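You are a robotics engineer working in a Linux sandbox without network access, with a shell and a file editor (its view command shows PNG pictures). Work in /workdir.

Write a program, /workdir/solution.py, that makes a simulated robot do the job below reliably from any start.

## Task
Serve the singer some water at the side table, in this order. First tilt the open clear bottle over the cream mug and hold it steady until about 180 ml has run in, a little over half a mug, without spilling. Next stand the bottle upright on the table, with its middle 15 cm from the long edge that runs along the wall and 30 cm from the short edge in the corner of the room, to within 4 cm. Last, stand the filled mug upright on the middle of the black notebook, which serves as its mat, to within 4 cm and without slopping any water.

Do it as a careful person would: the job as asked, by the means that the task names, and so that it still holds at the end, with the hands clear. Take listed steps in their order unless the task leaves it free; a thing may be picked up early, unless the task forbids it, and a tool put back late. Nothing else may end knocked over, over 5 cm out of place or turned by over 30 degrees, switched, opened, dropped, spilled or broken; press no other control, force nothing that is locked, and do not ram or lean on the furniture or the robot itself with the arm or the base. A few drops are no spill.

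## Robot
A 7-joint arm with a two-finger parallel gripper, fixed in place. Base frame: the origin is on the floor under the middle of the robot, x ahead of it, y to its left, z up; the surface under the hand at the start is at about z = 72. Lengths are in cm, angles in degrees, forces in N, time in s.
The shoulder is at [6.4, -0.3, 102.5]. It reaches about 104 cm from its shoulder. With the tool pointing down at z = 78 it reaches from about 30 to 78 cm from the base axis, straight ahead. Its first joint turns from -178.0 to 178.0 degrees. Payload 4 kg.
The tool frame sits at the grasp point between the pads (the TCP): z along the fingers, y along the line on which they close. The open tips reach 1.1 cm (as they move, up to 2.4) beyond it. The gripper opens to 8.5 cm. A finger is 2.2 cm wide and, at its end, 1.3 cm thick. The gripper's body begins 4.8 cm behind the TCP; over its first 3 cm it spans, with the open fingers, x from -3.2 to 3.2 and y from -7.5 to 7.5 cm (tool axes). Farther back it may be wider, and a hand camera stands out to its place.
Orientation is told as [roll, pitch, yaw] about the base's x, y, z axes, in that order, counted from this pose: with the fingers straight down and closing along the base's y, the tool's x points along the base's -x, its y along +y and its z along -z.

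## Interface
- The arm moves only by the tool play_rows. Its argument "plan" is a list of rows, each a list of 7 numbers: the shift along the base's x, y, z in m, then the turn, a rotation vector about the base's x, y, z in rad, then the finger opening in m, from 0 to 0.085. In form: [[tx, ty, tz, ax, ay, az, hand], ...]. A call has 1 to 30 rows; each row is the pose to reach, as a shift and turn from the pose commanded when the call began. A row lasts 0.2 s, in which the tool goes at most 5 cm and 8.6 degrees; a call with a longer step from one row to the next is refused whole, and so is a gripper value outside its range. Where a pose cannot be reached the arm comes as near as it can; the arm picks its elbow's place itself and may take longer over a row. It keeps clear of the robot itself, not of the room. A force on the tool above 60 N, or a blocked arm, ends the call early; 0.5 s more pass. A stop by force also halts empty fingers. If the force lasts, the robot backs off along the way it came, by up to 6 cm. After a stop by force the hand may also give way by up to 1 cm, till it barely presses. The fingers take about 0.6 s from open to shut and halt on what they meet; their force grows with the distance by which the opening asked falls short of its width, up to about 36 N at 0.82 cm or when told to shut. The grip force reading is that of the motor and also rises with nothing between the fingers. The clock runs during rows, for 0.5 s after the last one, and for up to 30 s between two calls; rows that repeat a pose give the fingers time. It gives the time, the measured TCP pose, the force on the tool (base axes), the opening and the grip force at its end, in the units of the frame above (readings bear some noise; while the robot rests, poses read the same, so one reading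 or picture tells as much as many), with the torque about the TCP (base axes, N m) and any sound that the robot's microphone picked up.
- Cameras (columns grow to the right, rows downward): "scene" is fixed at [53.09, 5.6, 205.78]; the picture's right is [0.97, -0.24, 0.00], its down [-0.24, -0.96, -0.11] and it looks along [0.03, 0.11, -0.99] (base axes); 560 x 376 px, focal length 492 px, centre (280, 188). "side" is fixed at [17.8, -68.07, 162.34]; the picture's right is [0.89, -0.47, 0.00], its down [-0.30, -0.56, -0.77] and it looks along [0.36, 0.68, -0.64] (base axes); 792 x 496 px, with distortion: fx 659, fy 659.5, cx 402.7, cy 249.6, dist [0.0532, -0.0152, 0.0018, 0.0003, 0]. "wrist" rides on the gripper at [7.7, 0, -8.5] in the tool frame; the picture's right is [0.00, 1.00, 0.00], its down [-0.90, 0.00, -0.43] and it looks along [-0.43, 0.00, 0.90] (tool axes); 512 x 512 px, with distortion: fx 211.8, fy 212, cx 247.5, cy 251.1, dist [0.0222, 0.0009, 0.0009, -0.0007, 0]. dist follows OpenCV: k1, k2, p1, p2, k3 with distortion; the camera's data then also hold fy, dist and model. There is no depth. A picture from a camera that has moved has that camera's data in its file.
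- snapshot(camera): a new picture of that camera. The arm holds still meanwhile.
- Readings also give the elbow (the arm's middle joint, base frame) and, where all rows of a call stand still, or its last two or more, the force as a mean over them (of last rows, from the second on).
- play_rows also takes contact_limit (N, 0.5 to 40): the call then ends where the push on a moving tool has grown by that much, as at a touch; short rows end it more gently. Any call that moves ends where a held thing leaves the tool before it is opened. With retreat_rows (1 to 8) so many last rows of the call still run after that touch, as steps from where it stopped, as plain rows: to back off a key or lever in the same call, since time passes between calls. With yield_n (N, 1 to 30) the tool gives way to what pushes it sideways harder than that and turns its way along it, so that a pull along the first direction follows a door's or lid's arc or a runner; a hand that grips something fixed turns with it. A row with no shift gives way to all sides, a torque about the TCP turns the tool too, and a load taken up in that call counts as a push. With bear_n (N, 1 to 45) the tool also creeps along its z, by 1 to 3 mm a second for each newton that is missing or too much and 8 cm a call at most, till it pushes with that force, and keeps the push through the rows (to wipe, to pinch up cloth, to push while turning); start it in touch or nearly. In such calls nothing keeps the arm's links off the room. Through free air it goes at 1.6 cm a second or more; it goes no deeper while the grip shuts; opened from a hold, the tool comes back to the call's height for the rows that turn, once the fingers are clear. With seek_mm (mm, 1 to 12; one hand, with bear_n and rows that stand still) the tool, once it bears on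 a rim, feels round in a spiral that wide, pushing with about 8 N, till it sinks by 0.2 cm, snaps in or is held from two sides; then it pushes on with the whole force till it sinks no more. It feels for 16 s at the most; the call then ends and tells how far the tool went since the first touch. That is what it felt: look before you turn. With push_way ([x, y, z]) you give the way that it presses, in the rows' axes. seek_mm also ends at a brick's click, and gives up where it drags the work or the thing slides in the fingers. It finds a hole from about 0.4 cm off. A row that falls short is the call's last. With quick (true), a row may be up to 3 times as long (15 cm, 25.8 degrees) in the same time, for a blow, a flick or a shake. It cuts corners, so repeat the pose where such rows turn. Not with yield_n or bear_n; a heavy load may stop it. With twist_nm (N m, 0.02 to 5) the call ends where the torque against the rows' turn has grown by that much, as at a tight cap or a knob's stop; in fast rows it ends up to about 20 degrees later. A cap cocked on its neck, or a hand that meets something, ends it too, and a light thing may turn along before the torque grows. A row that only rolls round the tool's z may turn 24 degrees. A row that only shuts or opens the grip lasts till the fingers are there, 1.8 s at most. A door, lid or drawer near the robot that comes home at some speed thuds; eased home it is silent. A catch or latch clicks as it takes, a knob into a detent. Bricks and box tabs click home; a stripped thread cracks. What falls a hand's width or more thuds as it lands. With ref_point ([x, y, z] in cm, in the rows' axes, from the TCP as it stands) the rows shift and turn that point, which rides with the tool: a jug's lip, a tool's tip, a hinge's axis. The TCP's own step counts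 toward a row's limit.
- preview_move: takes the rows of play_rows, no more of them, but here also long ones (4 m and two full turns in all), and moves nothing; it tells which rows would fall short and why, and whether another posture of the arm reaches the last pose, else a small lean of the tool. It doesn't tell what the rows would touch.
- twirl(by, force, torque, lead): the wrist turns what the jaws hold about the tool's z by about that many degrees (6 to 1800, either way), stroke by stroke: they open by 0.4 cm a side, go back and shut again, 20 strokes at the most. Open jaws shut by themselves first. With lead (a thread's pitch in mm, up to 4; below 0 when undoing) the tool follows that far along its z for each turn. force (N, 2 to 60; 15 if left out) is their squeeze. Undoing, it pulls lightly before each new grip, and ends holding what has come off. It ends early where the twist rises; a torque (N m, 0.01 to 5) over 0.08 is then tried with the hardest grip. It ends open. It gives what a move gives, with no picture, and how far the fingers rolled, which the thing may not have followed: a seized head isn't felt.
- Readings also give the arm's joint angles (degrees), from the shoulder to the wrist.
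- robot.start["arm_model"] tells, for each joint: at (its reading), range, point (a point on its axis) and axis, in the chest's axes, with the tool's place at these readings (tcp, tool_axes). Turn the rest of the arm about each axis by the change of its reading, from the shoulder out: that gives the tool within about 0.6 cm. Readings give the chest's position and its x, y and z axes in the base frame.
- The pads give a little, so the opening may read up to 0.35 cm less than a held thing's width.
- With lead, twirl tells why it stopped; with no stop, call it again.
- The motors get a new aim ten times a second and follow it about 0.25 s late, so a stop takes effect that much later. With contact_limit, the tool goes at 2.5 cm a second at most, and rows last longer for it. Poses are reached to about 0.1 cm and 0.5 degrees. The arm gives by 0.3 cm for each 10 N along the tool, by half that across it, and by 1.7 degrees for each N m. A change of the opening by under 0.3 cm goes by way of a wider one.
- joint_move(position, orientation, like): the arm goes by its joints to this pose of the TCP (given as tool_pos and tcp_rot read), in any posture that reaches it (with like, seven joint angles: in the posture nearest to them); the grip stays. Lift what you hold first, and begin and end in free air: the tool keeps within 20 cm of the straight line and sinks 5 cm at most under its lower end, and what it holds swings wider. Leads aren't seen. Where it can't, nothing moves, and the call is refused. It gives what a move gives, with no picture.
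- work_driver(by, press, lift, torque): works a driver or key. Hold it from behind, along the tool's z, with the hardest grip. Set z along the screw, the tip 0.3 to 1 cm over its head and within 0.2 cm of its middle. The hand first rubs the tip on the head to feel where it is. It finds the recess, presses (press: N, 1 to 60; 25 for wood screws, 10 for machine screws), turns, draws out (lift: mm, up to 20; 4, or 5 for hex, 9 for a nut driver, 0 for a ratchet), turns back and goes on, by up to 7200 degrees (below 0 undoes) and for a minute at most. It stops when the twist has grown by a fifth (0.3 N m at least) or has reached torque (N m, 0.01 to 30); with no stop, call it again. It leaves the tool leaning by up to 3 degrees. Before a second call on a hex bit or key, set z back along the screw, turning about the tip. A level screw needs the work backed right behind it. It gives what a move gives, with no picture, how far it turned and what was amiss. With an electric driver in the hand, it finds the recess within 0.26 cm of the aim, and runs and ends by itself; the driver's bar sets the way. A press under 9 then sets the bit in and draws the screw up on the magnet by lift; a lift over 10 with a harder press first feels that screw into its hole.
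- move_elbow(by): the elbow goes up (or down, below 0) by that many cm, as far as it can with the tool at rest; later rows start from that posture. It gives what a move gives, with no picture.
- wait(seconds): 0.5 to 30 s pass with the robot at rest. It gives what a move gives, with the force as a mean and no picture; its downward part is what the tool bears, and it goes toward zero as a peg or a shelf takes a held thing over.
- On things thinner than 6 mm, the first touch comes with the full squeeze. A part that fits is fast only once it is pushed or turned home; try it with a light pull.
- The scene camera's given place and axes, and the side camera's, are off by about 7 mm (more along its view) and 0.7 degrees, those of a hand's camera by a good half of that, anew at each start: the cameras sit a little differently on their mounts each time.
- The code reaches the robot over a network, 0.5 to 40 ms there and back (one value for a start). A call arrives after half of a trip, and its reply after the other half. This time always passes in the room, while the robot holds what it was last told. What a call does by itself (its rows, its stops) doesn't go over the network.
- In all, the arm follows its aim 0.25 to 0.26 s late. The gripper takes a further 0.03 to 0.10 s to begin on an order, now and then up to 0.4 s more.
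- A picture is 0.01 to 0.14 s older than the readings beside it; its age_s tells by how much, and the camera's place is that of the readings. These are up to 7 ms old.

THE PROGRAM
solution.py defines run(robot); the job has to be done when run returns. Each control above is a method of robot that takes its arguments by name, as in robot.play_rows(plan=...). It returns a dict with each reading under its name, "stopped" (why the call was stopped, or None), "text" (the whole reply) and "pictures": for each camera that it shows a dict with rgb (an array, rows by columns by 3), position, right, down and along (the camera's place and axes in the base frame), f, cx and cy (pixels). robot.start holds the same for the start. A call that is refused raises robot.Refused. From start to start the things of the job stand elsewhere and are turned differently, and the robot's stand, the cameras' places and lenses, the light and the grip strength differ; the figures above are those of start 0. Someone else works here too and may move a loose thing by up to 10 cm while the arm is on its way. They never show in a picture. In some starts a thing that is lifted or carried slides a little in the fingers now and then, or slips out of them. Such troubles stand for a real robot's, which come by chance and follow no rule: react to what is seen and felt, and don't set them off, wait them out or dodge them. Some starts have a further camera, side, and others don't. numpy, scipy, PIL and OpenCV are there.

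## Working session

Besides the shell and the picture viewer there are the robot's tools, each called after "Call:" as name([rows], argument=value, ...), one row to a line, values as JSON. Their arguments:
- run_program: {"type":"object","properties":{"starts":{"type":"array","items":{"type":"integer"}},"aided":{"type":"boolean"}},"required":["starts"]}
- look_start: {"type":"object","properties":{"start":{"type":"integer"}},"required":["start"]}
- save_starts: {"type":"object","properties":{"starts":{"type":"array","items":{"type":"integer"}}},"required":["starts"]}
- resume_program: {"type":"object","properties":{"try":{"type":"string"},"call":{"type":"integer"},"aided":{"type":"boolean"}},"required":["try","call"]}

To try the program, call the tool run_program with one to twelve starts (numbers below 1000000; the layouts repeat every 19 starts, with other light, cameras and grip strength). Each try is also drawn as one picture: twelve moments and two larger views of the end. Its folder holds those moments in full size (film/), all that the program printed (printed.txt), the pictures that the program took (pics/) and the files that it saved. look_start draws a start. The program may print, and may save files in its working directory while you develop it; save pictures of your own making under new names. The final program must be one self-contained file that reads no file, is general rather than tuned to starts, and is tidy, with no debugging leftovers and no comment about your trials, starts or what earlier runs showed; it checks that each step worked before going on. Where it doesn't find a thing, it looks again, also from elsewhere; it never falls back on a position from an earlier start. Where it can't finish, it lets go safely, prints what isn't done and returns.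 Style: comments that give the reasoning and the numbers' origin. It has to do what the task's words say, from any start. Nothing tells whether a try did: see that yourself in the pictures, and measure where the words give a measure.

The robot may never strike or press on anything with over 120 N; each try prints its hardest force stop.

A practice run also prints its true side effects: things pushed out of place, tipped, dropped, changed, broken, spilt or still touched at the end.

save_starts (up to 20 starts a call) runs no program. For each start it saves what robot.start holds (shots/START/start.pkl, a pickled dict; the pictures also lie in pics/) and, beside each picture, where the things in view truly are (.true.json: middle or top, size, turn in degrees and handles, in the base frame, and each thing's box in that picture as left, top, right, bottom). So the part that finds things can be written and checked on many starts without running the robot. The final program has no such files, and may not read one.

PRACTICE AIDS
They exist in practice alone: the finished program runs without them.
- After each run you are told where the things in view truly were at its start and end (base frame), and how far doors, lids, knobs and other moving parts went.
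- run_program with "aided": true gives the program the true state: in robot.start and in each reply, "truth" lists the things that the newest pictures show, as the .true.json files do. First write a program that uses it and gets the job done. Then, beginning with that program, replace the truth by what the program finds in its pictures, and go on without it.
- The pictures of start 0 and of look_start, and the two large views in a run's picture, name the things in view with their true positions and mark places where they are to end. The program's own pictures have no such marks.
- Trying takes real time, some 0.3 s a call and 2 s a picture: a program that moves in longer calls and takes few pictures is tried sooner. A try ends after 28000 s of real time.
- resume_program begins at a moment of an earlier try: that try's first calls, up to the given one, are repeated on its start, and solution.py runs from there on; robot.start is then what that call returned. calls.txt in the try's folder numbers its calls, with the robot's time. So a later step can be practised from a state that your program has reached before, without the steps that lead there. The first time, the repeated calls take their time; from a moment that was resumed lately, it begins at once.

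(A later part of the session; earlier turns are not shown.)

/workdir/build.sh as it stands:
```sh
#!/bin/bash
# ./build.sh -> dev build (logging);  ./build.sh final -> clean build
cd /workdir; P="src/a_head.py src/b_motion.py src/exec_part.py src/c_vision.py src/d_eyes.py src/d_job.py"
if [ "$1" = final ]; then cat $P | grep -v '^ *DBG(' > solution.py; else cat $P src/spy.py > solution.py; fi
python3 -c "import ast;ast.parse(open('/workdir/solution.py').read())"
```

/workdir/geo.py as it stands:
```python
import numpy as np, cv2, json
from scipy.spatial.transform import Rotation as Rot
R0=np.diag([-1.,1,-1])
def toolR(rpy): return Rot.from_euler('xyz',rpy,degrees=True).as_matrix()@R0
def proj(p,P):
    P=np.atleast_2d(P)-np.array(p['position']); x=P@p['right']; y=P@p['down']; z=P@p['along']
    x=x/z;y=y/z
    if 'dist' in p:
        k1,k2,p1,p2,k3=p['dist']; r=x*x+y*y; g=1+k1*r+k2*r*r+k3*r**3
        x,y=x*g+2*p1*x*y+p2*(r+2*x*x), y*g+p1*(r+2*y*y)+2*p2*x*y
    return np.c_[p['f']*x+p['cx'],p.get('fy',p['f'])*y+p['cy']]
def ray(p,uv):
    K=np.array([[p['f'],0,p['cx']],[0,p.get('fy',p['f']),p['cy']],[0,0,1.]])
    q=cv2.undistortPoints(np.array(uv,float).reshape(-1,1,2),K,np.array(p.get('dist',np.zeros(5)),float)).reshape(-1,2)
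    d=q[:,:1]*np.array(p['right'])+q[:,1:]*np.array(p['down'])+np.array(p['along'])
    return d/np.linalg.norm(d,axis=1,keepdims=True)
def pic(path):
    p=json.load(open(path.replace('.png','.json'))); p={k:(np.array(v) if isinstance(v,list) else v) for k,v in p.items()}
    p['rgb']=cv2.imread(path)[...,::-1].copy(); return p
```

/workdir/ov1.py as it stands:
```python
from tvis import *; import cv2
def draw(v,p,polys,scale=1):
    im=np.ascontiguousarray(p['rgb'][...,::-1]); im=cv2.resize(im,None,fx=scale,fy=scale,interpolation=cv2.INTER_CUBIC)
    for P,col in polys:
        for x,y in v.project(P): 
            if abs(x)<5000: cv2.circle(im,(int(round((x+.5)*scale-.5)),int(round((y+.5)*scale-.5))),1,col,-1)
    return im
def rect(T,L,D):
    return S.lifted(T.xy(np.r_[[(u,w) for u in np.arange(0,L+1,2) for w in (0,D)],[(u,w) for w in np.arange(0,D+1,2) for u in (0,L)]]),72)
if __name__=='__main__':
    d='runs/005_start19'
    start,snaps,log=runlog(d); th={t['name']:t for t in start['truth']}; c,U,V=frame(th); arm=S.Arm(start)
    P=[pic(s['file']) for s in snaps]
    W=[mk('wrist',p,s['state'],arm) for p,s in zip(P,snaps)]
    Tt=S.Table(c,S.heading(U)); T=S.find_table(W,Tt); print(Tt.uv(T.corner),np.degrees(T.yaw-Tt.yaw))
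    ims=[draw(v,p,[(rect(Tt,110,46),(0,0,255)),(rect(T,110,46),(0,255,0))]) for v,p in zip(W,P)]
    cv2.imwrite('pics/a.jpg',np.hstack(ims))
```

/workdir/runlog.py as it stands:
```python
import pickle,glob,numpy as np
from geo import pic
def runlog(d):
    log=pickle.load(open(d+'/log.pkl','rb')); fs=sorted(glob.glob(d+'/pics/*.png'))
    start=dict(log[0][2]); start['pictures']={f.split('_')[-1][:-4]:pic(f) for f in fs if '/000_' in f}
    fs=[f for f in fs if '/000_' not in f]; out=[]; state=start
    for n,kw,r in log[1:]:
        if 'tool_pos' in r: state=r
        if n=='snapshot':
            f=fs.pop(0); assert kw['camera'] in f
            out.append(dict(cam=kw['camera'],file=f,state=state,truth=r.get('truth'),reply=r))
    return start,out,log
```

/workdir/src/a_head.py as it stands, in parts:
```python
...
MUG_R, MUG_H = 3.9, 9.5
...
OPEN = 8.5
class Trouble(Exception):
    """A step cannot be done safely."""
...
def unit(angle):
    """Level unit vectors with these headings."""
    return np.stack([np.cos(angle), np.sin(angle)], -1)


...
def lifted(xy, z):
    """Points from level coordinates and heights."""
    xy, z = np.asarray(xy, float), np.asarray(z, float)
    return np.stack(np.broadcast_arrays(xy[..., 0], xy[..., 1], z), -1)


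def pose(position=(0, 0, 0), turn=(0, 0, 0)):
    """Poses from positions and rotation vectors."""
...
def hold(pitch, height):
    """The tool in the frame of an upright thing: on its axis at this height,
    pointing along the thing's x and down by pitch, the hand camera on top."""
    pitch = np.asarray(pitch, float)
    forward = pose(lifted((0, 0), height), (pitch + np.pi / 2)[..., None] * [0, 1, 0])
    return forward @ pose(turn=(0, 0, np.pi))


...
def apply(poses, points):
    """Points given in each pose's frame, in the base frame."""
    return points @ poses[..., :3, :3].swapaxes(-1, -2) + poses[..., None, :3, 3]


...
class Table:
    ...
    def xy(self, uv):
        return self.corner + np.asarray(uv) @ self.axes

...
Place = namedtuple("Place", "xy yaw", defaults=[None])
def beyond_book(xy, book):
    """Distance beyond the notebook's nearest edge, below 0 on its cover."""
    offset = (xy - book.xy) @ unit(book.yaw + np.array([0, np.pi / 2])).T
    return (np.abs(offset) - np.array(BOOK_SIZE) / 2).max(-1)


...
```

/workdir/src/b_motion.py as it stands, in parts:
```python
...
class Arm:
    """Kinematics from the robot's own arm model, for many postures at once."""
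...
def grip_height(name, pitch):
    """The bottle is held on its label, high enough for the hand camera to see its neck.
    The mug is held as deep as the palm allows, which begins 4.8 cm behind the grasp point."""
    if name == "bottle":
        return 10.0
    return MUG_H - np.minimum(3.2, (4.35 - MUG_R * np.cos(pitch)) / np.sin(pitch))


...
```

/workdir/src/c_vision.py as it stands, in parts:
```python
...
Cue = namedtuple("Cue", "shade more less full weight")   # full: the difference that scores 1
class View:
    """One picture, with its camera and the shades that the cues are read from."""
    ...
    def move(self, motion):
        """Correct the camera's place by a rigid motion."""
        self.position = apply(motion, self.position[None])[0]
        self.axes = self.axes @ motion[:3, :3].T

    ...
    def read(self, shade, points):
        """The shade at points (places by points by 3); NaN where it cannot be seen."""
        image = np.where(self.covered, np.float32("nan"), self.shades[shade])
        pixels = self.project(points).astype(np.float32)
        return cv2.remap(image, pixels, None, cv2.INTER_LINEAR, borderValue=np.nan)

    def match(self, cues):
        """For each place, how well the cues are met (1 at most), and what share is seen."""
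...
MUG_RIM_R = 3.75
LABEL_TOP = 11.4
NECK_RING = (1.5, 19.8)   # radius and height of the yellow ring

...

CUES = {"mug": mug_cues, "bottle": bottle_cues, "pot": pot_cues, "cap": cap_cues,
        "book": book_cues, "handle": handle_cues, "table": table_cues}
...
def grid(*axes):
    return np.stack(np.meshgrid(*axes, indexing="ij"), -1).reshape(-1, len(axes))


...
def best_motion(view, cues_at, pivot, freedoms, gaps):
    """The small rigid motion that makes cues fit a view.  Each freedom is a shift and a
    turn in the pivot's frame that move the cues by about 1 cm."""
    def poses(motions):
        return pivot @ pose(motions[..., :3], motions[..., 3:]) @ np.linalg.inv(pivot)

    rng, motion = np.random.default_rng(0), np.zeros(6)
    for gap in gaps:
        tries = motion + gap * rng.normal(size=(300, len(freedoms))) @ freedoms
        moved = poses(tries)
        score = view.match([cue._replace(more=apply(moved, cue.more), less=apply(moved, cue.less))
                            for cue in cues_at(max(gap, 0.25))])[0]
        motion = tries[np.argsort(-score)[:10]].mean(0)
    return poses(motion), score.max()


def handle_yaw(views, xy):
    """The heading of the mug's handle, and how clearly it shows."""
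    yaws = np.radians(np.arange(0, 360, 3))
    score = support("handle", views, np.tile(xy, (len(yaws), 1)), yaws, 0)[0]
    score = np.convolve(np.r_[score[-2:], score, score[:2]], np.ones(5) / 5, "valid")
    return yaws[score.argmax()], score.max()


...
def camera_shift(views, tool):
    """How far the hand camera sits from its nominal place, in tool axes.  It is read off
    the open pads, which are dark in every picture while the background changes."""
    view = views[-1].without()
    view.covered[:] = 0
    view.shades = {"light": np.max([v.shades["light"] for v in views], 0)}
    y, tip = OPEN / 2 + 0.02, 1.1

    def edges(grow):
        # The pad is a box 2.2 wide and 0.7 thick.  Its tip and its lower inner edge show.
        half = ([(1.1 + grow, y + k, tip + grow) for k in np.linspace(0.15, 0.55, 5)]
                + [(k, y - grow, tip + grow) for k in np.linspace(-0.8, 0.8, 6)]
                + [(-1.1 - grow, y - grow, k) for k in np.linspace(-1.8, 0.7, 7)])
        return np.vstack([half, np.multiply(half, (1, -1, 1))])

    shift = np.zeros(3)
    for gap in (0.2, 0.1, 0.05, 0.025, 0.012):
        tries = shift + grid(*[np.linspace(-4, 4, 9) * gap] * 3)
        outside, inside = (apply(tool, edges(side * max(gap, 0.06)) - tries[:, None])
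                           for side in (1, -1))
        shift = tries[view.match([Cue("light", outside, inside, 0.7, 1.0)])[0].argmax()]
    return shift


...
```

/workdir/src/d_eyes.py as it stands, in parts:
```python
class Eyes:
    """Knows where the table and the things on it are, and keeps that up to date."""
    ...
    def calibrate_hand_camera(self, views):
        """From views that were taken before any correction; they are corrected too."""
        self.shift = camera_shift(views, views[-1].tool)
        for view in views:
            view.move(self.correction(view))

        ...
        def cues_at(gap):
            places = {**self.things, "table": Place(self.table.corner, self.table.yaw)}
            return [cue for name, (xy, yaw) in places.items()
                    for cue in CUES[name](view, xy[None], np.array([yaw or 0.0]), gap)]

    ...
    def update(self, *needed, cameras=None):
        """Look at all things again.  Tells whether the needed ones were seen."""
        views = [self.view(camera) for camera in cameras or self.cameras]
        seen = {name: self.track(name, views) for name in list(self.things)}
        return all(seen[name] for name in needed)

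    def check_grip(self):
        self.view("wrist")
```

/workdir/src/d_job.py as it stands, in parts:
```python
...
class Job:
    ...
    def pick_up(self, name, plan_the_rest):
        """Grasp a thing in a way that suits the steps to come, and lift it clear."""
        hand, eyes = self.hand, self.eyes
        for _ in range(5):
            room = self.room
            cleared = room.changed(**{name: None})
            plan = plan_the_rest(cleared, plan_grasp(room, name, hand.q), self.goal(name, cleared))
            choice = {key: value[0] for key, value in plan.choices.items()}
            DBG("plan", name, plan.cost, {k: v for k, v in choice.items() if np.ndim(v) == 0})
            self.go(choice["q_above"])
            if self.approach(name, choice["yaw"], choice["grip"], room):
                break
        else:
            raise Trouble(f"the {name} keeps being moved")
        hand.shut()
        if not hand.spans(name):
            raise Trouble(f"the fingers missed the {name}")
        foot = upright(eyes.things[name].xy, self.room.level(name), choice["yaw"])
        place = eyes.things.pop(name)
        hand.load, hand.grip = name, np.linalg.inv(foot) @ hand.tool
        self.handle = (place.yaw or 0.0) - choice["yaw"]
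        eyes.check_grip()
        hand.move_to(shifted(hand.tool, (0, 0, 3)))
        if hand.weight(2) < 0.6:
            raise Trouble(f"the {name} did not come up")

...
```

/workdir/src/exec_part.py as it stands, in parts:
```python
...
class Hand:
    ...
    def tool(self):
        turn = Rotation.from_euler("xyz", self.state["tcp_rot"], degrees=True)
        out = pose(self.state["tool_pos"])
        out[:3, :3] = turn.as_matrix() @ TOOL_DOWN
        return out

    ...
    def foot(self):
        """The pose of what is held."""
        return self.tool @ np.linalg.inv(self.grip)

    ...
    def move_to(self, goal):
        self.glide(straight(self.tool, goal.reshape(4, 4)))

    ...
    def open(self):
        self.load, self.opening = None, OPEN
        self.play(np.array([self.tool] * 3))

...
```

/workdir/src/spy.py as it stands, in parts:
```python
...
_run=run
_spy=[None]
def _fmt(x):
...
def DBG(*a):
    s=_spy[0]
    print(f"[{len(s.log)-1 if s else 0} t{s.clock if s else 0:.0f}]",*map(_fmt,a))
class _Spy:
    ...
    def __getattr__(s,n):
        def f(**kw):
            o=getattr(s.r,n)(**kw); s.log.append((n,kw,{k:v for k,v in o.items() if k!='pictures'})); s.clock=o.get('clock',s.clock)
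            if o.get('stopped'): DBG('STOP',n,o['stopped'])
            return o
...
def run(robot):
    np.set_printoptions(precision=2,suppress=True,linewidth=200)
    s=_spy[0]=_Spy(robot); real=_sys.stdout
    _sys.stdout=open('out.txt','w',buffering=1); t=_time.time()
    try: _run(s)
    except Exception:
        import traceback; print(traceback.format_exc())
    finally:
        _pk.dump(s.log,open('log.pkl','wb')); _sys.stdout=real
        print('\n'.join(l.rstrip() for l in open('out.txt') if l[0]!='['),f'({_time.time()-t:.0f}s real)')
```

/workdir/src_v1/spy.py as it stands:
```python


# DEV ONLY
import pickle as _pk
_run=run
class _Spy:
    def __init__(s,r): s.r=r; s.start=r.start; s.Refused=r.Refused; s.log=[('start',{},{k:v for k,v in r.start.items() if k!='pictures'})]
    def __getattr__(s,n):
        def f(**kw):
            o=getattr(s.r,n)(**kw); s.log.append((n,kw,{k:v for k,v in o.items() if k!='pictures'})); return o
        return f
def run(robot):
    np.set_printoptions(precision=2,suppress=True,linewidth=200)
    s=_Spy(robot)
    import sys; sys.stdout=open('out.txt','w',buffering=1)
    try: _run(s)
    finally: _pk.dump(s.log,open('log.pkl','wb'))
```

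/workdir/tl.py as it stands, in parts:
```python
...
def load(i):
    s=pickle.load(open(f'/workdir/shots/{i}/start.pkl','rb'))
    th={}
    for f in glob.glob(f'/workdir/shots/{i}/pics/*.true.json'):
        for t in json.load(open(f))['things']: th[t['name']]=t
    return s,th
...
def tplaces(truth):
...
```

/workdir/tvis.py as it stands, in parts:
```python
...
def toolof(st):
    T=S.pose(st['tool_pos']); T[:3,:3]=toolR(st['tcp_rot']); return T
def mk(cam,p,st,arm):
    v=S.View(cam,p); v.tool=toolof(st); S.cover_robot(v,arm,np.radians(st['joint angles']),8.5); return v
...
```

View /workdir/runs/008_start38/film.png

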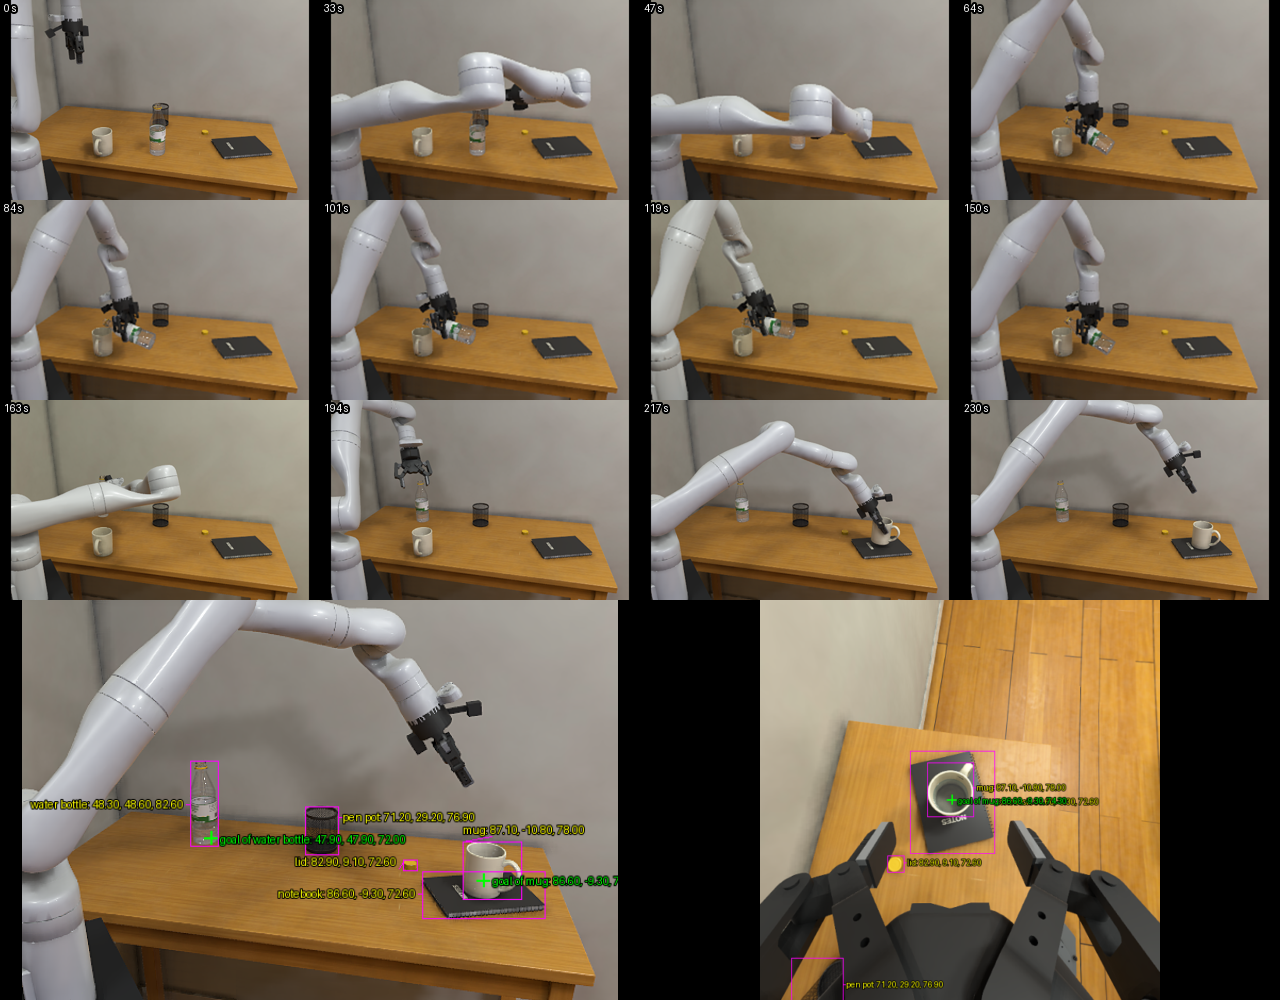

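```bash
cd /workdir
cat > inhand.py <<'E'
import pickle,sys,numpy as np
from geo import toolR
np.set_printoptions(precision=1,suppress=True,linewidth=200)
log=pickle.load(open(sys.argv[1]+'/log.pkl','rb')); st=log[0][2]; last={}
for i,(n,kw,r) in enumerate(log):
    if 'tool_pos' in r: st=r
    if n in('snapshot','start') and r.get('truth'):
        R=toolR(st['tcp_rot']); p=np.array(st['tool_pos']); out=''
        for t in r['truth']:
            if 'centre' not in t: continue
            c=np.array(t['centre']); held=st['grip_width']<8.2 and t['name']==('mug' if st['grip_width']>6.9 else 'water bottle')
            key=R.T@(c-p) if held else c
            if t['name'] not in last or np.linalg.norm(last[t['name']]-key)>0.25:
                extra={k:v for k,v in t.items() if k not in('name','centre','size','box','foot_top_z','handles')}
                out+=f" {t['name']}{'(in hand)' if held else ''} {key} {extra}"; last[t['name']]=key
        if out: print(i,f"t{st['clock']:.0f} w{st['grip_width']} toolpitch {np.degrees(np.arcsin(-R[2,2])):.1f} xup {np.degrees(np.arccos(R[2,0])):.1f}",out)
E
python3 inhand.py runs/008_start38; head -c 1500 runs/008_start38/calls.txt; ls -la --time-style=full-iso runs/008_start38/pics/*.png | awk '{print $7,$9}' | cut -c1-8,41- | tr '\n' ' '
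```

```text
0 t0 w8.54 toolpitch 90.0 xup 90.0  water bottle [54.8  6.7 82.6] {'yaw': -78.0, 'tilt': 0} mug [35.  17.3 76.7] {'yaw': -132.0, 'tilt': 0} notebook [86.5 -9.3 72.6] {'yaw': 66.0, 'tilt': 0}
4 t13 w8.54 toolpitch 65.3 xup 65.3  lid [82.9  9.1 72.6] {'yaw': 135.0, 'tilt': 0}
8 t33 w8.54 toolpitch 18.1 xup 18.1  pen pot [71.2 29.2 76.9] {'yaw': 135.0, 'tilt': 0}
17 t45 w5.98 toolpitch 18.2 xup 18.2  water bottle(in hand) [ 0.5  0.1 -0.7] {'yaw': -78.0, 'tilt': 0}
68 t163 w5.92 toolpitch 18.1 xup 18.1  water bottle(in hand) [ 0.2 -0.  -0.9] {'yaw': -69.0, 'tilt': 5}
79 t178 w8.53 toolpitch 17.9 xup 17.9  water bottle [48.3 48.6 82.6] {'yaw': -70.0, 'tilt': 0}
93 t206 w7.85 toolpitch 55.1 xup 55.1  mug(in hand) [-0.2  1.   2.4] {'yaw': -132.0, 'tilt': 0}
113 t230 w8.51 toolpitch 55.1 xup 55.1  mug [ 87.1 -10.8  78. ] {'yaw': -70.0, 'tilt': 0}
1 9.6 s joint_move
2 9.6 s snapshot
3 13.4 s joint_move
4 13.5 s snapshot
5 22.5 s snapshot
6 23.6 s snapshot
7 33.3 s joint_move
8 33.3 s snapshot
9 33.4 s snapshot
10 33.4 s snapshot
11 36.3 s play_rows
12 36.3 s snapshot
13 41.4 s play_rows
14 41.4 s snapshot
15 43.6 s play_rows
16 45.2 s play_rows
17 45.2 s snapshot
18 46.6 s play_rows
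19 49.1 s wait
20 49.1 s snapshot
21 49.2 s snapshot
22 49.3 s snapshot
23 49.3 s snapshot
24 53.6 s play_rows
25 55.7 s play_rows
26 56.8 s play_rows
27 56.9 s snapshot
28 56.9 s snapshot
29 57.0 s snapshot
30 57.0 s snapshot
31 60.7 s wait
32 64.2 s play_rows
33 76.7 s wait
34 76.8 s snapshot
35 76.8 s snapshot
36 76.9 s snapshot
37 76.9 s snapshot
38 79.7 s play_rows
39 84.2 s wait
40 85.3 s play_rows
41 89.9 s wait
42 91.0 s play_rows
43 95.5 s wait
44 96.7 s play_rows
45 101.2 s wait
46 102.3 s play_rows
47 106.9 s wait
48 108.0 s play_rows
49 112.5 s wait
50 113.7 s play_rows
51 118.2 s wait
52 119.4 s play_rows
53 123.9 s wait
54 125.0 s play_rows
55 129.6 s wait
56 130.7 s play_rows
57 135.2 s wait
58 137.0 s play_rows
59 149.5 s wait
60 153.1 s play_rows
61 153.1 s snapshot
62 153.2 s snapshot
63 153.2 s snapshot
64 153.3 s snapshot
65 155.9 s play_rows
66 161.6 s play_rows
67 162.8 s play_rows
68 162.8 s snapshot
69 162.8 s snapshot
70 162.9 s snapshot
71 163.0 s snapshot
72 164.5 s play_rows
73 169.4 s play_rows
74 171.1 s play_rows
75 172.4 s play_rows
76 173.8 s play_rows
77 175.7 s play_rows
78 178.1 s play_rows
79 178.1 s sna00:00:00/000_scene.png 00:00:00/000_side.png 00:00:00/000_wrist.png 00:00:00/003_wrist.png 00:00:00/005_wrist.png 00:00:00/006_scene.png 00:00:00/007_side.png 00:00:00/010_scene.png 00:00:00/011_wrist.png 00:00:00/012_side.png 00:00:00/014_wrist.png 00:00:00/017_wrist.png 00:00:00/020_wrist.png 00:00:00/024_wrist.png 00:00:00/025_scene.png 00:00:00/026_wrist.png 00:00:00/027_side.png 00:00:00/032_wrist.png 00:00:00/033_scene.png 00:00:00/034_wrist.png 00:00:00/035_side.png 00:00:00/041_wrist.png 00:00:00/042_scene.png 00:00:00/043_wrist.png 00:00:00/044_side.png 00:00:00/078_wrist.png 00:00:00/079_scene.png 00:00:00/080_wrist.png 00:00:00/081_side.png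 00:00:00/086_wrist.png 00:00:00/087_scene.png 00:00:00/088_wrist.png 00:00:00/089_side.png 00:00:00/098_scene.png 00:00:00/099_wrist.png 00:00:00/100_side.png 00:00:00/104_scene.png 00:00:00/105_wrist.png 00:00:00/106_side.png 00:00:00/108_wrist.png 00:00:00/110_wrist.png 00:00:00/114_wrist.png 00:00:00/117_wrist.png 00:00:00/118_scene.png 00:00:00/119_wrist.png 00:00:00/120_side.png 00:00:00/124_wrist.png 00:00:00/125_scene.png 00:00:00/126_wrist.png 00:00:00/127_side.png 00:00:00/135_scene.png 00:00:00/136_wrist.png 00:00:00/137_side.png 
```

```bash
cd /workdir && python3 - <<'E'
import pickle,sys,numpy as np
from geo import toolR
np.set_printoptions(precision=2,suppress=True,linewidth=200)
log=pickle.load(open('runs/008_start38/log.pkl','rb')); st=log[0][2]
for i,(n,kw,r) in enumerate(log[:80]):
    if 'tool_pos' in r: st=r
    if i>15 and n!='snapshot' or kw.get('camera')=='wrist' and i>15:
        R=toolR(st['tcp_rot']); p=np.array(st['tool_pos']); b=[t for t in r.get('truth',[]) if t['name']=='water bottle']
        print(i,n,f"t{st['clock']:.0f} w{st['grip_width']} f{st['grip_force']} tool tilt {np.degrees(np.arctan2(-R[2,2],R[2,0]))-18:.1f}",(R.T@(b[0]['centre']-p),b[0]['tilt']) if b and n=='snapshot' else '',st['ft_torque'])
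E
python3 - <<'E'
import cv2,numpy as np
ims=[cv2.imread(f'/workdir/runs/008_start38/pics/{n:03d}_wrist.png') for n in (20,24,32,41,78,86,110,114)]
cv2.imwrite('/workdir/pics/a.jpg',cv2.resize(np.vstack([np.hstack(ims[:4]),np.hstack(ims[4:])]),None,fx=.75,fy=.75,interpolation=cv2.INTER_AREA))
E
```

```text
16 play_rows t45 w5.98 f41.9 tool tilt 0.2  [0.02, -0.03, 0.0]
17 snapshot t45 w5.98 f41.9 tool tilt 0.2 (array([ 0.47,  0.06, -0.73]), 0) [0.02, -0.03, 0.0]
18 play_rows t47 w5.98 f41.5 tool tilt 0.3  [0.01, 0.02, 0.0]
19 wait t49 w5.98 f41.4 tool tilt 0.3  [0.04, 0.02, -0.01]
20 snapshot t49 w5.98 f41.4 tool tilt 0.3 (array([ 0.41,  0.02, -0.77]), 0) [0.04, 0.02, -0.01]
22 snapshot t49 w5.98 f41.4 tool tilt 0.3 (array([ 0.41,  0.02, -0.77]), 0) [0.04, 0.02, -0.01]
24 play_rows t54 w5.96 f41.3 tool tilt 0.3  [0.04, 0.0, 0.02]
25 play_rows t56 w5.96 f41.6 tool tilt 0.2  [0.02, 0.02, 0.01]
26 play_rows t57 w5.96 f41.1 tool tilt 0.1  [0.03, 0.02, 0.03]
27 snapshot t57 w5.96 f41.1 tool tilt 0.1 (array([ 0.42, -0.04, -0.74]), 0) [0.03, 0.02, 0.03]
29 snapshot t57 w5.96 f41.1 tool tilt 0.1 (array([ 0.42, -0.04, -0.74]), 0) [0.03, 0.02, 0.03]
31 wait t61 w5.96 f41.1 tool tilt 0.1  [0.01, -0.01, -0.01]
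32 play_rows t64 w5.96 f41.4 tool tilt 70.0  [0.11, 0.08, -0.01]
33 wait t77 w5.96 f41.2 tool tilt 70.2  [0.1, 0.08, -0.02]
34 snapshot t77 w5.96 f41.2 tool tilt 70.2 (array([ 0.42, -0.  , -0.7 ]), 67) [0.1, 0.08, -0.02]
36 snapshot t77 w5.96 f41.2 tool tilt 70.2 (array([ 0.42, -0.  , -0.7 ]), 67) [0.1, 0.08, -0.02]
38 play_rows t80 w5.96 f40.9 tool tilt 82.1  [0.08, 0.02, 0.0]
39 wait t84 w5.96 f41.3 tool tilt 82.1  [0.07, 0.06, 0.03]
40 play_rows t85 w5.96 f40.6 tool tilt 83.7  [0.08, 0.07, -0.03]
41 wait t90 w5.96 f40.9 tool tilt 83.7  [0.08, 0.04, -0.01]
42 play_rows t91 w5.96 f40.7 tool tilt 85.7  [0.07, 0.03, 0.0]
43 wait t96 w5.96 f40.7 tool tilt 85.7  [0.02, 0.03, -0.01]
44 play_rows t97 w5.96 f40.4 tool tilt 87.7  [0.07, 0.07, 0.02]
45 wait t101 w5.96 f40.9 tool tilt 87.7  [0.09, 0.0, 0.03]
46 play_rows t102 w5.96 f41.3 tool tilt 89.8  [0.03, -0.01, 0.0]
47 wait t107 w5.96 f40.8 tool tilt 89.8  [0.05, 0.04, 0.02]
48 play_rows t108 w5.96 f41.1 tool tilt 91.7  [0.06, 0.02, 0.02]
49 wait t112 w5.96 f40.3 tool tilt 91.7  [-0.01, 0.01, 0.0]
50 play_rows t114 w5.96 f40.5 tool tilt 93.6  [0.01, -0.01, 0.01]
51 wait t118 w5.96 f41.0 tool tilt 93.6  [0.04, -0.01, -0.03]
52 play_rows t119 w5.96 f40.2 tool tilt 94.0  [0.0, 0.03, 0.02]
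53 wait t124 w5.96 f40.0 tool tilt 94.0  [0.01, -0.01, 0.02]
54 play_rows t125 w5.96 f40.1 tool tilt 95.3  [0.01, 0.03, -0.02]
55 wait t130 w5.96 f39.9 tool tilt 95.3  [0.04, 0.04, -0.01]
56 play_rows t131 w5.96 f40.4 tool tilt 95.0  [-0.02, 0.02, 0.0]
57 wait t135 w5.96 f40.2 tool tilt 95.0  [0.0, 0.02, -0.01]
58 play_rows t137 w5.96 f39.6 tool tilt 70.0  [0.03, 0.04, 0.03]
59 wait t150 w5.96 f40.0 tool tilt 70.1  [0.09, 0.04, 0.0]
60 play_rows t153 w5.96 f38.9 tool tilt 0.3  [0.02, -0.02, 0.0]
61 snapshot t153 w5.96 f38.9 tool tilt 0.3 (array([ 0.3 ,  0.03, -0.87]), 5) [0.02, -0.02, 0.0]
63 snapshot t153 w5.96 f38.9 tool tilt 0.3 (array([ 0.3 ,  0.03, -0.87]), 5) [0.02, -0.02, 0.0]
65 play_rows t156 w5.96 f39.6 tool tilt 0.4  [-0.04, 0.05, -0.01]
66 play_rows t162 w5.92 f37.8 tool tilt 0.1  [-0.01, 0.01, -0.02]
67 play_rows t163 w5.92 f37.2 tool tilt 0.1  [0.04, 0.01, 0.01]
68 snapshot t163 w5.92 f37.2 tool tilt 0.1 (array([ 0.25, -0.02, -0.91]), 5) [0.04, 0.01, 0.01]
70 snapshot t163 w5.92 f37.2 tool tilt 0.1 (array([ 0.25, -0.02, -0.91]), 5) [0.04, 0.01, 0.01]
72 play_rows t164 w5.92 f37.3 tool tilt 0.5  [-0.03, 0.03, -0.01]
73 play_rows t169 w5.92 f37.5 tool tilt 0.5  [-0.02, -0.02, 0.01]
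74 play_rows t171 w5.92 f37.0 tool tilt 0.2  [-0.02, -0.02, 0.0]
75 play_rows t172 w8.53 f0.0 tool tilt -0.1  [-0.02, 0.02, 0.0]
76 play_rows t174 w8.53 f0.0 tool tilt -0.1  [-0.01, -0.02, -0.02]
77 play_rows t176 w8.53 f0.0 tool tilt -0.1  [0.01, 0.03, 0.03]
78 play_rows t178 w8.53 f0.1 tool tilt -0.1  [-0.01, 0.04, -0.01]
```

View /workdir/pics/a.jpg

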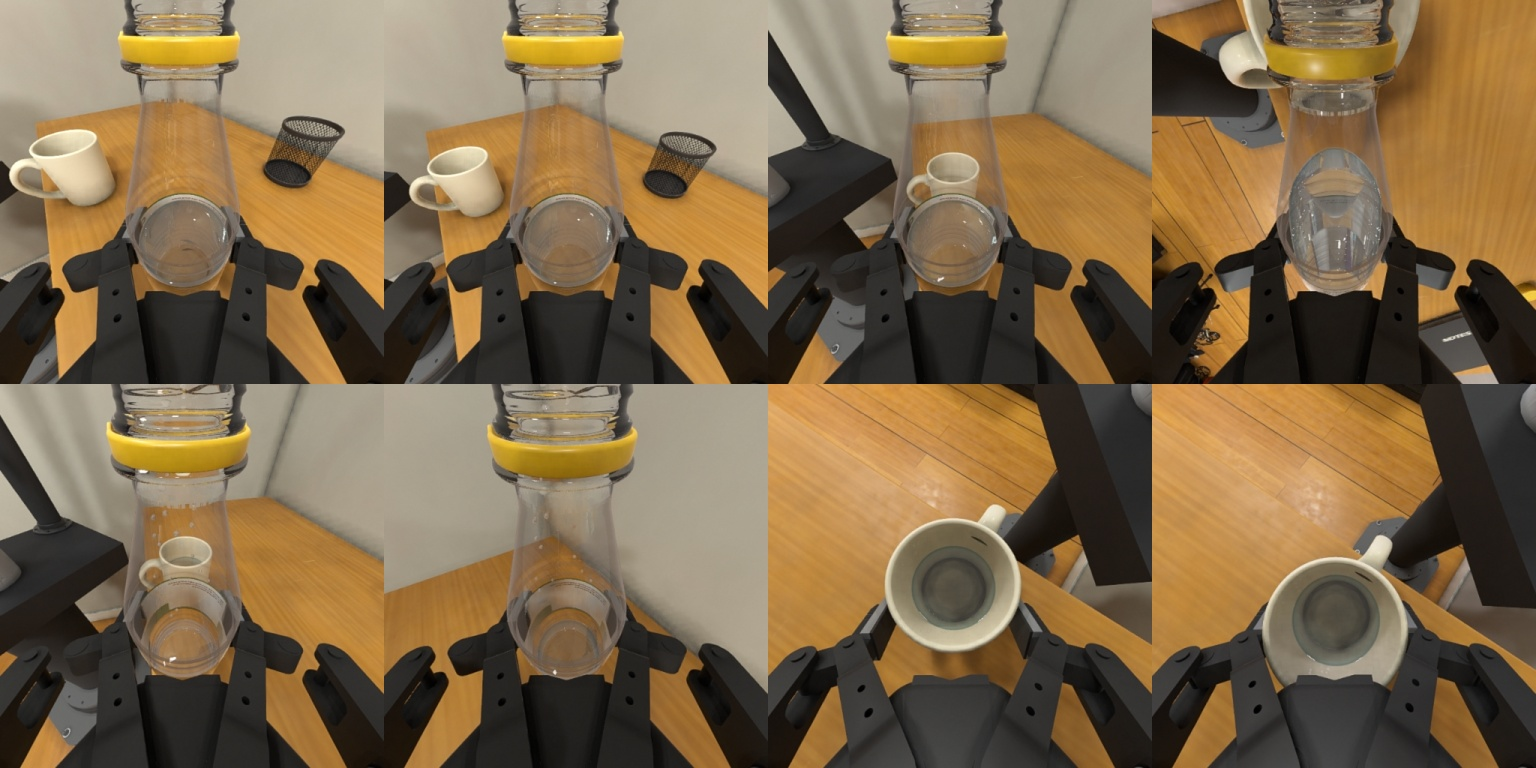

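```bash
cd /workdir && cat > truecal.py <<'E'
from tvis import *
from scipy.optimize import minimize
def wristviews(d,maxn=99,openonly=True):
    start,snaps,log=runlog(d); arm=S.Arm(start); known=tplaces(start['truth']); out=[]
    for s in snaps: 
        for k,v in tplaces(s['truth'] or []).items(): known.setdefault(k,v)
    out.append((mk('wrist',start['pictures']['wrist'],start,arm),dict(known)))
    for s in snaps:
        tp=tplaces(s['truth'] or []); known.update(tp)
        if s['cam']=='wrist' and s['state']['grip_width']>8.3:
            k=dict(known)
            if 'mug' in k and S.beyond_book(k['mug'][0],S.Place(*k['book']))<0: del k['mug']
            out.append((mk('wrist',pic(s['file']),s['state'],arm),k))
    return out[:maxn]
def fit(VW):
    rng=np.random.default_rng(0); m=np.zeros(6); cam=S.pose((7.7,0,-8.5))
    for gap in (1,.7,.5,.4,.3,.25,.2,.15,.1,.1,.07,.05,.05):
        tries=m+gap*rng.normal(size=(400,6))*[.8,.8,.8,.015,.015,.015]; M=cam@S.pose(tries[:,:3],tries[:,3:])@np.linalg.inv(cam); sc=0
        for v,tp in VW:
            P=v.tool@np.linalg.inv(M)@np.linalg.inv(v.tool)
            cues=[c for n,(xy,yaw) in tp.items() for c in S.CUES[n](v,xy[None],np.array([yaw or 0.]),max(gap*.7,.2))]
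            sc=sc+v.match([c._replace(more=S.apply(P,c.more),less=S.apply(P,c.less)) for c in cues])[0]
        m=tries[np.argsort(-sc)[:12]].mean(0)
    return m
if __name__=='__main__':
  R=[]
  for d in sys.argv[1:]:
    VW=wristviews(d); m=fit(VW); sh=S.camera_shift([v for v,_ in VW[:3]],VW[2][0].tool); R.append(np.r_[m[:3],sh])
    print(d[-7:],len(VW),'true',m[:3],np.degrees(m[3:]),'pads',sh)
  R=np.array(R); print(R.mean(0),R.std(0),(R[:,3:]-R[:,:3]).std(0))
E
OMP_NUM_THREADS=1 python3 truecal.py runs/008_start38 runs/005_*
```

```text
start38 11 true [-0.21  0.18 -0.56] [-0.3   0.08  0.53] pads [ 0.12  0.19 -0.41]
start19 3 true [-0.36  0.06  0.41] [-0.02 -0.06 -0.01] pads [-0.34 -0.01  0.55]
start20 3 true [-0.2   0.35  0.1 ] [ 0.27 -0.08 -0.36] pads [-0.16  0.35  0.12]
start21 3 true [ 0.16  0.56 -0.2 ] [-0.11 -0.19  0.27] pads [ 0.18  0.46 -0.1 ]
start22 3 true [-0.05 -0.22  0.42] [-0.48 -0.22 -0.36] pads [-0.34 -0.01  0.69]
start23 3 true [ 0.05 -0.09  0.17] [-0.4   0.6  -0.02] pads [0.28 0.03 0.34]
start24 3 true [ 0.22 -0.3   0.8 ] [-0.3   0.12  0.2 ] pads [ 0.21 -0.1   0.89]
start25 3 true [0.33 0.18 1.02] [-0.32  0.06  0.08] pads [0.2  0.21 1.23]
start26 3 true [-0.26 -0.28  0.41] [-0.59 -0.59 -0.2 ] pads [-0.53  0.14  0.6 ]
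start27 3 true [ 0.22 -0.38  0.03] [-0.21 -0.26 -0.42] pads [ 0.07 -0.01  0.08]
start28 3 true [-0.17 -0.41  0.12] [-0.23 -0.03  0.17] pads [-0.06 -0.31  0.35]
[-0.02 -0.03  0.25 -0.03  0.08  0.39] [0.22 0.31 0.42 0.26 0.21 0.44] [0.18 0.16 0.07]
```

```bash
cd /workdir && python3 - <<'E'
def rep(a,b):
    global s
    assert a in s,a
    s=s.replace(a,b)
s=open('src/c_vision.py').read()
rep("y, tip = OPEN / 2 + 0.02, 1.1","y, tip = OPEN / 2 + 0.07, 1.1")
rep('''CUES = {"mug"''','''def held_cues(name, foot, gap):
    """What the hand camera sees of a held thing: the side of the bottle's yellow ring,
    and the far half of the mug's rim."""
    def arc(radius, height, degrees):
        return apply(foot, lifted(radius * unit(np.radians(degrees)), height))[None]

    if name == "mug":
        far = np.arange(-100, 101, 10)
        return [Cue("cream", arc(MUG_R - gap, MUG_H, far), arc(MUG_R + gap, MUG_H, far), 0.45, 0.6),
                Cue("light", arc(MUG_RIM_R, MUG_H, far),
                    arc(MUG_RIM_R - gap - 0.15, MUG_H, far), 0.2, 0.4)]
    (radius, low, high), near, sides = RING_BAND, np.arange(120, 241, 10), [-110, -100, 100, 110]
    middle, inward = (low + high) / 2, min(gap, (high - low) / 2)
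    return [Cue("yellow", arc(radius, low + inward, near), arc(radius, low - gap, near), 0.2, 0.3),
            Cue("yellow", arc(radius, high - inward, near), arc(radius, high + gap, near), 0.2, 0.3),
            Cue("yellow", arc(radius - gap, middle, sides), arc(radius + gap, middle, sides), 0.2, 0.4)]


CUES = {"mug"''')
rep('''NECK_RING = ''','''RING_BAND = (1.55, 19.5, 20.1)
NECK_RING = ''')
rep("cues_at(max(gap, 0.25))","cues_at(max(gap, gaps[-1] * 2))")
open('src/c_vision.py','w').write(s)
E
./build.sh; cat > theld.py <<'E'
from ov1 import *
d=sys.argv[1]; start,snaps,log=runlog(d); arm=S.Arm(start)
W=[mk('wrist',start['pictures']['wrist'],start,arm)]+[mk('wrist',pic(s['file']),s['state'],arm) for s in snaps[:2]]
sh=S.camera_shift(W,W[-1].tool); print(sh); ims=[]
for s in snaps:
    if s['cam']!='wrist' or s['state']['grip_width']>8.3: continue
    name='mug' if s['state']['grip_width']>7 else 'bottle'; p=pic(s['file']); v=S.View('wrist',p); T=toolof(s['state']); v.move(S.pose(T[:3,:3]@sh))
    pitch=np.radians(18 if name=='bottle' else 55); foot=T@np.linalg.inv(S.hold(pitch,S.grip_height(name,pitch)))
    if name=='bottle': foot=foot@S.pose((-.55,0,0))
    cues=S.held_cues(name,foot,0.0)
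    ims.append(draw(v,p,[(c.more[0],(0,0,255)) for c in cues])[:260 if name=='bottle' else 460][-260:,100:400])
cv2.imwrite('pics/a.jpg',np.hstack([ims[0],ims[1],ims[5],ims[8],ims[-1]]))
E
python3 theld.py runs/008_start38
```

```text
[ 0.21  0.19 -0.55]
```

View /workdir/pics/a.jpg

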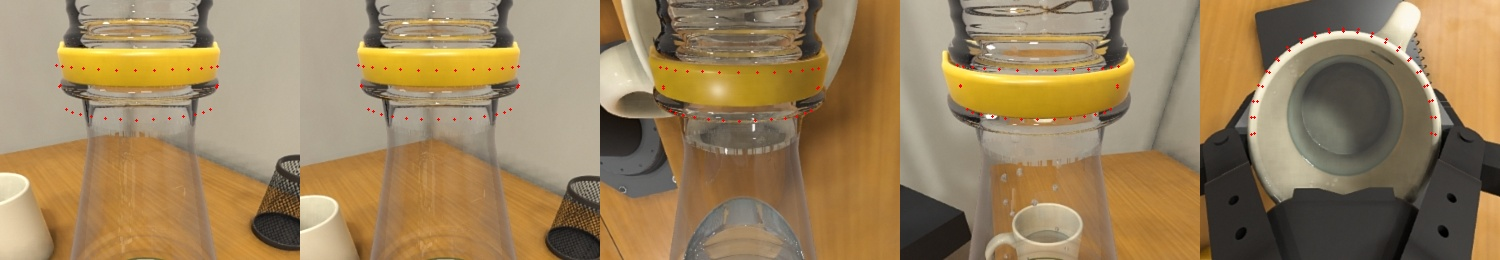

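```bash
cd /workdir && python3 - <<'E'
def rep(a,b):
    global s
    assert a in s,a
    s=s.replace(a,b)
s=open('src/c_vision.py').read()
rep("RING_BAND = (1.55, 19.5, 20.1)","RING_BAND = (1.55, 19.5, 19.96)   # the yellow ring on the neck: radius, foot and top")
rep("cues_at(max(gap, gaps[-1] * 2))","cues_at(max(gap, 0.25))")
rep('''def held_cues(name, foot, gap):''','''def held_cues(name, feet, gap):''')
rep('''apply(foot, lifted(radius * unit(np.radians(degrees)), height))[None]''','''apply(feet, lifted(radius * unit(np.radians(degrees)), height))''')
rep('''    middle, inward = (low + high) / 2, min(gap, (high - low) / 2)
''','''    middle = (low + high) / 2
''')
rep("low + inward","low + gap"); rep("high - inward","high - gap")
rep('''def handle_yaw(''','''def held_offset(name, view, foot):
    """How far the held thing's ring or rim lies from where this pose has it, along the
    thing's own axes, and how well it shows there.  The pads leave it no play along y."""
    offsets = grid(np.arange(-3, 3, 0.1), [0], np.arange(-4, 2.5, 0.1))
    score = view.match(held_cues(name, foot @ pose(offsets), 0.15))[0]
    return offsets[score > score.max() - 0.02].mean(0), score.max()


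def handle_yaw(''')
open('src/c_vision.py','w').write(s)

s=open('src/d_eyes.py').read()
i=s.index('    def check_grip(')
s=s[:i]+'''    def check_grip(self, standing=False):
        """Measure how the held thing sits in the fingers, and correct the hand's grip.
        While it is still standing its height is known, which sets the camera's right."""
        hand, name = self.hand, self.hand.load
        view = self.view("wrist")
        view.covered[:] = 0
        foot = hand.foot
        (forward, _, up), score = held_offset(name, view, foot)
        DBG("grip", forward, up, score)
        if score < 0.35 or standing and abs(up) > 1:
            raise Trouble(f"the {name} does not sit right in the fingers")
        if standing:
            self.shift = self.shift - hand.tool[:3, :3].T @ (0, 0, up)
            change = pose((forward, 0, 0))
        elif name == "mug":
            change = pose((forward, 0, up))
        else:
            # The bottle's neck is far from the pads; it goes sideways by a turn about them.
            pads = pose(hand.grip[:3, 3])
            lever = RING_BAND[1] + up - pads[2, 3]
            change = pads @ pose(turn=(0, forward / lever, 0)) @ np.linalg.inv(pads) @ pose((0, 0, up))
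        hand.grip = np.linalg.inv(change) @ hand.grip
        DBG("held", hand.grip[:3, 3], np.degrees(np.arcsin(-hand.grip[2, 2])))
'''
open('src/d_eyes.py','w').write(s)
s=open('src/d_job.py').read()
rep('''        eyes.check_grip()
        hand.move_to(shifted''','''        eyes.check_grip(standing=True)
        hand.move_to(shifted''')
open('src/d_job.py','w').write(s)
s=open('src/spy.py').read()
rep("o=getattr(s.r,n)(**kw);","t=_time.time(); o=getattr(s.r,n)(**kw); _T[n]=_T.get(n,0)+_time.time()-t;")
rep("_spy=[None]","_spy=[None]; _T={}")
rep("f'({_time.time()-t:.0f}s real)'","f'({_time.time()-t:.0f}s real, cpu {_time.process_time():.0f})',{k:round(v) for k,v in _T.items()}")
open('src/spy.py','w').write(s)
E
./build.sh; cat > theld.py <<'E'
from ov1 import *
class FH:
    load=None
    foot=property(lambda s:s.tool@np.linalg.inv(s.grip))
    def set(s,st): s.state=st; s.tool=toolof(st); s.q=np.radians(st['joint angles'])
class FR:
    def snapshot(s,camera): return {'pictures':{camera:s.p}}
d=sys.argv[1]; start,snaps,log=runlog(d); arm=S.Arm(start); r=FR(); r.start=start; h=FH(); h.set(start); E=S.Eyes(r,arm,h)
W=[E.view('wrist',start['pictures']['wrist'])]
for s in snaps[:2]: h.set(s['state']); W.append(E.view('wrist',pic(s['file'])))
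E.calibrate_hand_camera(W)
for s in snaps:
    if s['state']['grip_width']>8.3: h.load=None; continue
    if s['cam']!='wrist': continue
    name='mug' if s['state']['grip_width']>7 else 'bottle'; r.p=pic(s['file']); h.set(s['state']); first=h.load is None
    if first: pitch=np.arcsin(-h.tool[2,2]); h.load=name; h.grip=S.hold(pitch,h.tool[2,3]-72)
    E.check_grip(first); t=[t for t in s['truth'] or [] if name in t['name']]
    if t: print('     err',S.apply(h.foot,np.array([[0,0,10.65 if name=='bottle' else 4.75]]))[0]-np.r_[tplaces(t)[name][0],t[0]['centre'][2]],'tilt',round(np.degrees(np.arccos(h.foot[2,2])),1),t[0]['tilt'])
E
python3 theld.py runs/008_start38 | paste - - - | cut -c1-200
```

```text
[0 t0] grip 0.25 0.35 0.87	[0 t0] held [-0.25  0.   10.03] 18.20	     err [-0.2   0.78 -0.05] tilt 0.2 0
[0 t0] grip -0.10 0.05 0.86	[0 t0] held [-0.25  0.    9.98] 18.80	     err [-0.16  0.83  0.04] tilt 0.5 0
[0 t0] grip 0.03 -0.02 0.86	[0 t0] held [-0.25  0.   10.  ] 18.60	     err [-0.16  0.83  0.02] tilt 0.3 0
[0 t0] grip 0.08 -0.03 0.85	[0 t0] held [-0.25  0.   10.04] 18.10	     err [-0.42  0.71 -0.02] tilt 0.0 0
[0 t0] grip 0.01 0.01 0.84	[0 t0] held [-0.25  0.   10.03] 18.03	     err [-0.42  0.71 -0.01] tilt 0.1 0
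[0 t0] grip -1.01 -0.04 0.79	[0 t0] held [-0.25  0.   10.07] 24.20	     err [-0.12  0.2  -0.68] tilt 64.0 67
[0 t0] grip -0.02 0.11 0.77	[0 t0] held [-0.25  0.    9.96] 24.33	     err [-0.17  0.28 -0.63] tilt 63.9 67
[0 t0] grip -0.04 -0.12 0.85	[0 t0] held [-0.25  0.   10.08] 24.57	     err [-0.52  0.75  0.04] tilt 6.3 5
[0 t0] grip 0.02 0.00 0.85	[0 t0] held [-0.25  0.   10.08] 24.47	     err [-0.52  0.76  0.04] tilt 6.2 5
[0 t0] grip -0.25 0.00 0.83	[0 t0] held [-0.25  0.   10.08] 25.99	     err [-0.16  0.95  0.08] tilt 7.9 5
[0 t0] grip -0.06 0.04 0.81	[0 t0] held [-0.25  0.   10.04] 26.36	     err [-0.16  0.94  0.12] tilt 8.3 5
[0 t0] grip -0.30 -0.05 0.86	[0 t0] held [0.3  0.   6.85] 55.10	     err [-0.06 -0.13 -0.05] tilt 0.1 0
[0 t0] grip 0.00 0.05 0.88	[0 t0] held [0.3 0.  6.8] 55.10	     err [-0.09 -0.11  0.01] tilt 0.1 0
[0 t0] grip 0.00 0.00 0.88	[0 t0] held [0.3 0.  6.8] 55.10	     err [-0.09 -0.11  0.01] tilt 0.1 0
[0 t0] grip -0.05 -0.10 0.78	[0 t0] held [0.35 0.   6.9 ] 55.10	     err [ 0.03 -0.09 -0.02] tilt 0.2 0
[0 t0] grip 0.00 0.00 0.79	[0 t0] held [0.35 0.   6.9 ] 55.10	     err [ 0.03 -0.09 -0.02] tilt 0.2 0
```

```bash
cd /workdir && python3 - <<'E'
def rep(a,b):
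    global s
    assert a in s,a
    s=s.replace(a,b)
s=open('src/c_vision.py').read()
rep('''    offsets = grid(np.arange(-3, 3, 0.1), [0], np.arange(-4, 2.5, 0.1))
    score = view.match(held_cues(name, foot @ pose(offsets), 0.15))[0]
    return offsets[score > score.max() - 0.02].mean(0), score.max()
''','''    offset = np.array([0, 0, -0.7])
    for reach, gap in ((3.3, 0.15), (1.0, 0.03 if name == "bottle" else 0.07)):
        steps = np.linspace(-reach, reach, 61)
        tries = offset + grid(steps, [0], steps)
        score = view.match(held_cues(name, foot @ pose(tries), gap))[0]
        offset = tries[score > score.max() - 0.02].mean(0)
    return offset, score.max()
''')
open('src/c_vision.py','w').write(s)
E
./build.sh; python3 theld.py runs/008_start38 | paste - - - | cut -c1-200
```

```text
[0 t0] grip 0.01 0.39 0.63	[0 t0] held [-0.01  0.   10.03] 18.20	     err [-0.15  0.54 -0.05] tilt 0.2 0
[0 t0] grip -0.04 0.01 0.62	[0 t0] held [-0.01  0.   10.02] 18.45	     err [-0.12  0.6  -0.  ] tilt 0.2 0
[0 t0] grip 0.07 -0.00 0.60	[0 t0] held [-0.01  0.   10.03] 18.04	     err [-0.12  0.6  -0.01] tilt 0.3 0
[0 t0] grip -0.05 -0.01 0.58	[0 t0] held [-0.01  0.   10.04] 18.32	     err [-0.28  0.51 -0.02] tilt 0.2 0
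[0 t0] grip -0.03 0.01 0.60	[0 t0] held [-0.01  0.   10.03] 18.52	     err [-0.28  0.5  -0.01] tilt 0.4 0
[0 t0] grip -0.69 -0.10 0.61	[0 t0] held [-0.01  0.   10.14] 22.75	     err [-0.03  0.06 -0.5 ] tilt 65.4 67
[0 t0] grip -0.00 0.13 0.64	[0 t0] held [-0.01  0.   10.  ] 22.77	     err [-0.1   0.16 -0.45] tilt 65.4 67
[0 t0] grip -0.34 -0.06 0.58	[0 t0] held [-0.01  0.   10.06] 24.82	     err [-0.39  0.55  0.03] tilt 6.5 5
[0 t0] grip 0.00 0.05 0.60	[0 t0] held [-0.01  0.   10.01] 24.80	     err [-0.39  0.54  0.08] tilt 6.5 5
[0 t0] grip -0.23 -0.01 0.58	[0 t0] held [-0.01  0.   10.02] 26.21	     err [-0.11  0.7   0.11] tilt 8.1 5
[0 t0] grip -0.01 0.04 0.59	[0 t0] held [-0.01  0.    9.98] 26.26	     err [-0.11  0.69  0.15] tilt 8.2 5
[0 t0] grip -0.33 -0.16 0.73	[0 t0] held [0.33 0.   6.85] 55.10	     err [-0.06 -0.09 -0.05] tilt 0.1 0
[0 t0] grip -0.01 0.11 0.77	[0 t0] held [0.34 0.   6.74] 55.10	     err [-0.09 -0.07  0.07] tilt 0.1 0
[0 t0] grip -0.00 -0.00 0.78	[0 t0] held [0.34 0.   6.74] 55.10	     err [-0.09 -0.07  0.07] tilt 0.1 0
[0 t0] grip -0.06 -0.10 0.66	[0 t0] held [0.4  0.   6.84] 55.10	     err [-0.01 -0.06  0.04] tilt 0.2 0
[0 t0] grip -0.00 0.00 0.66	[0 t0] held [0.4  0.   6.84] 55.10	     err [-0.02 -0.06  0.04] tilt 0.2 0
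```

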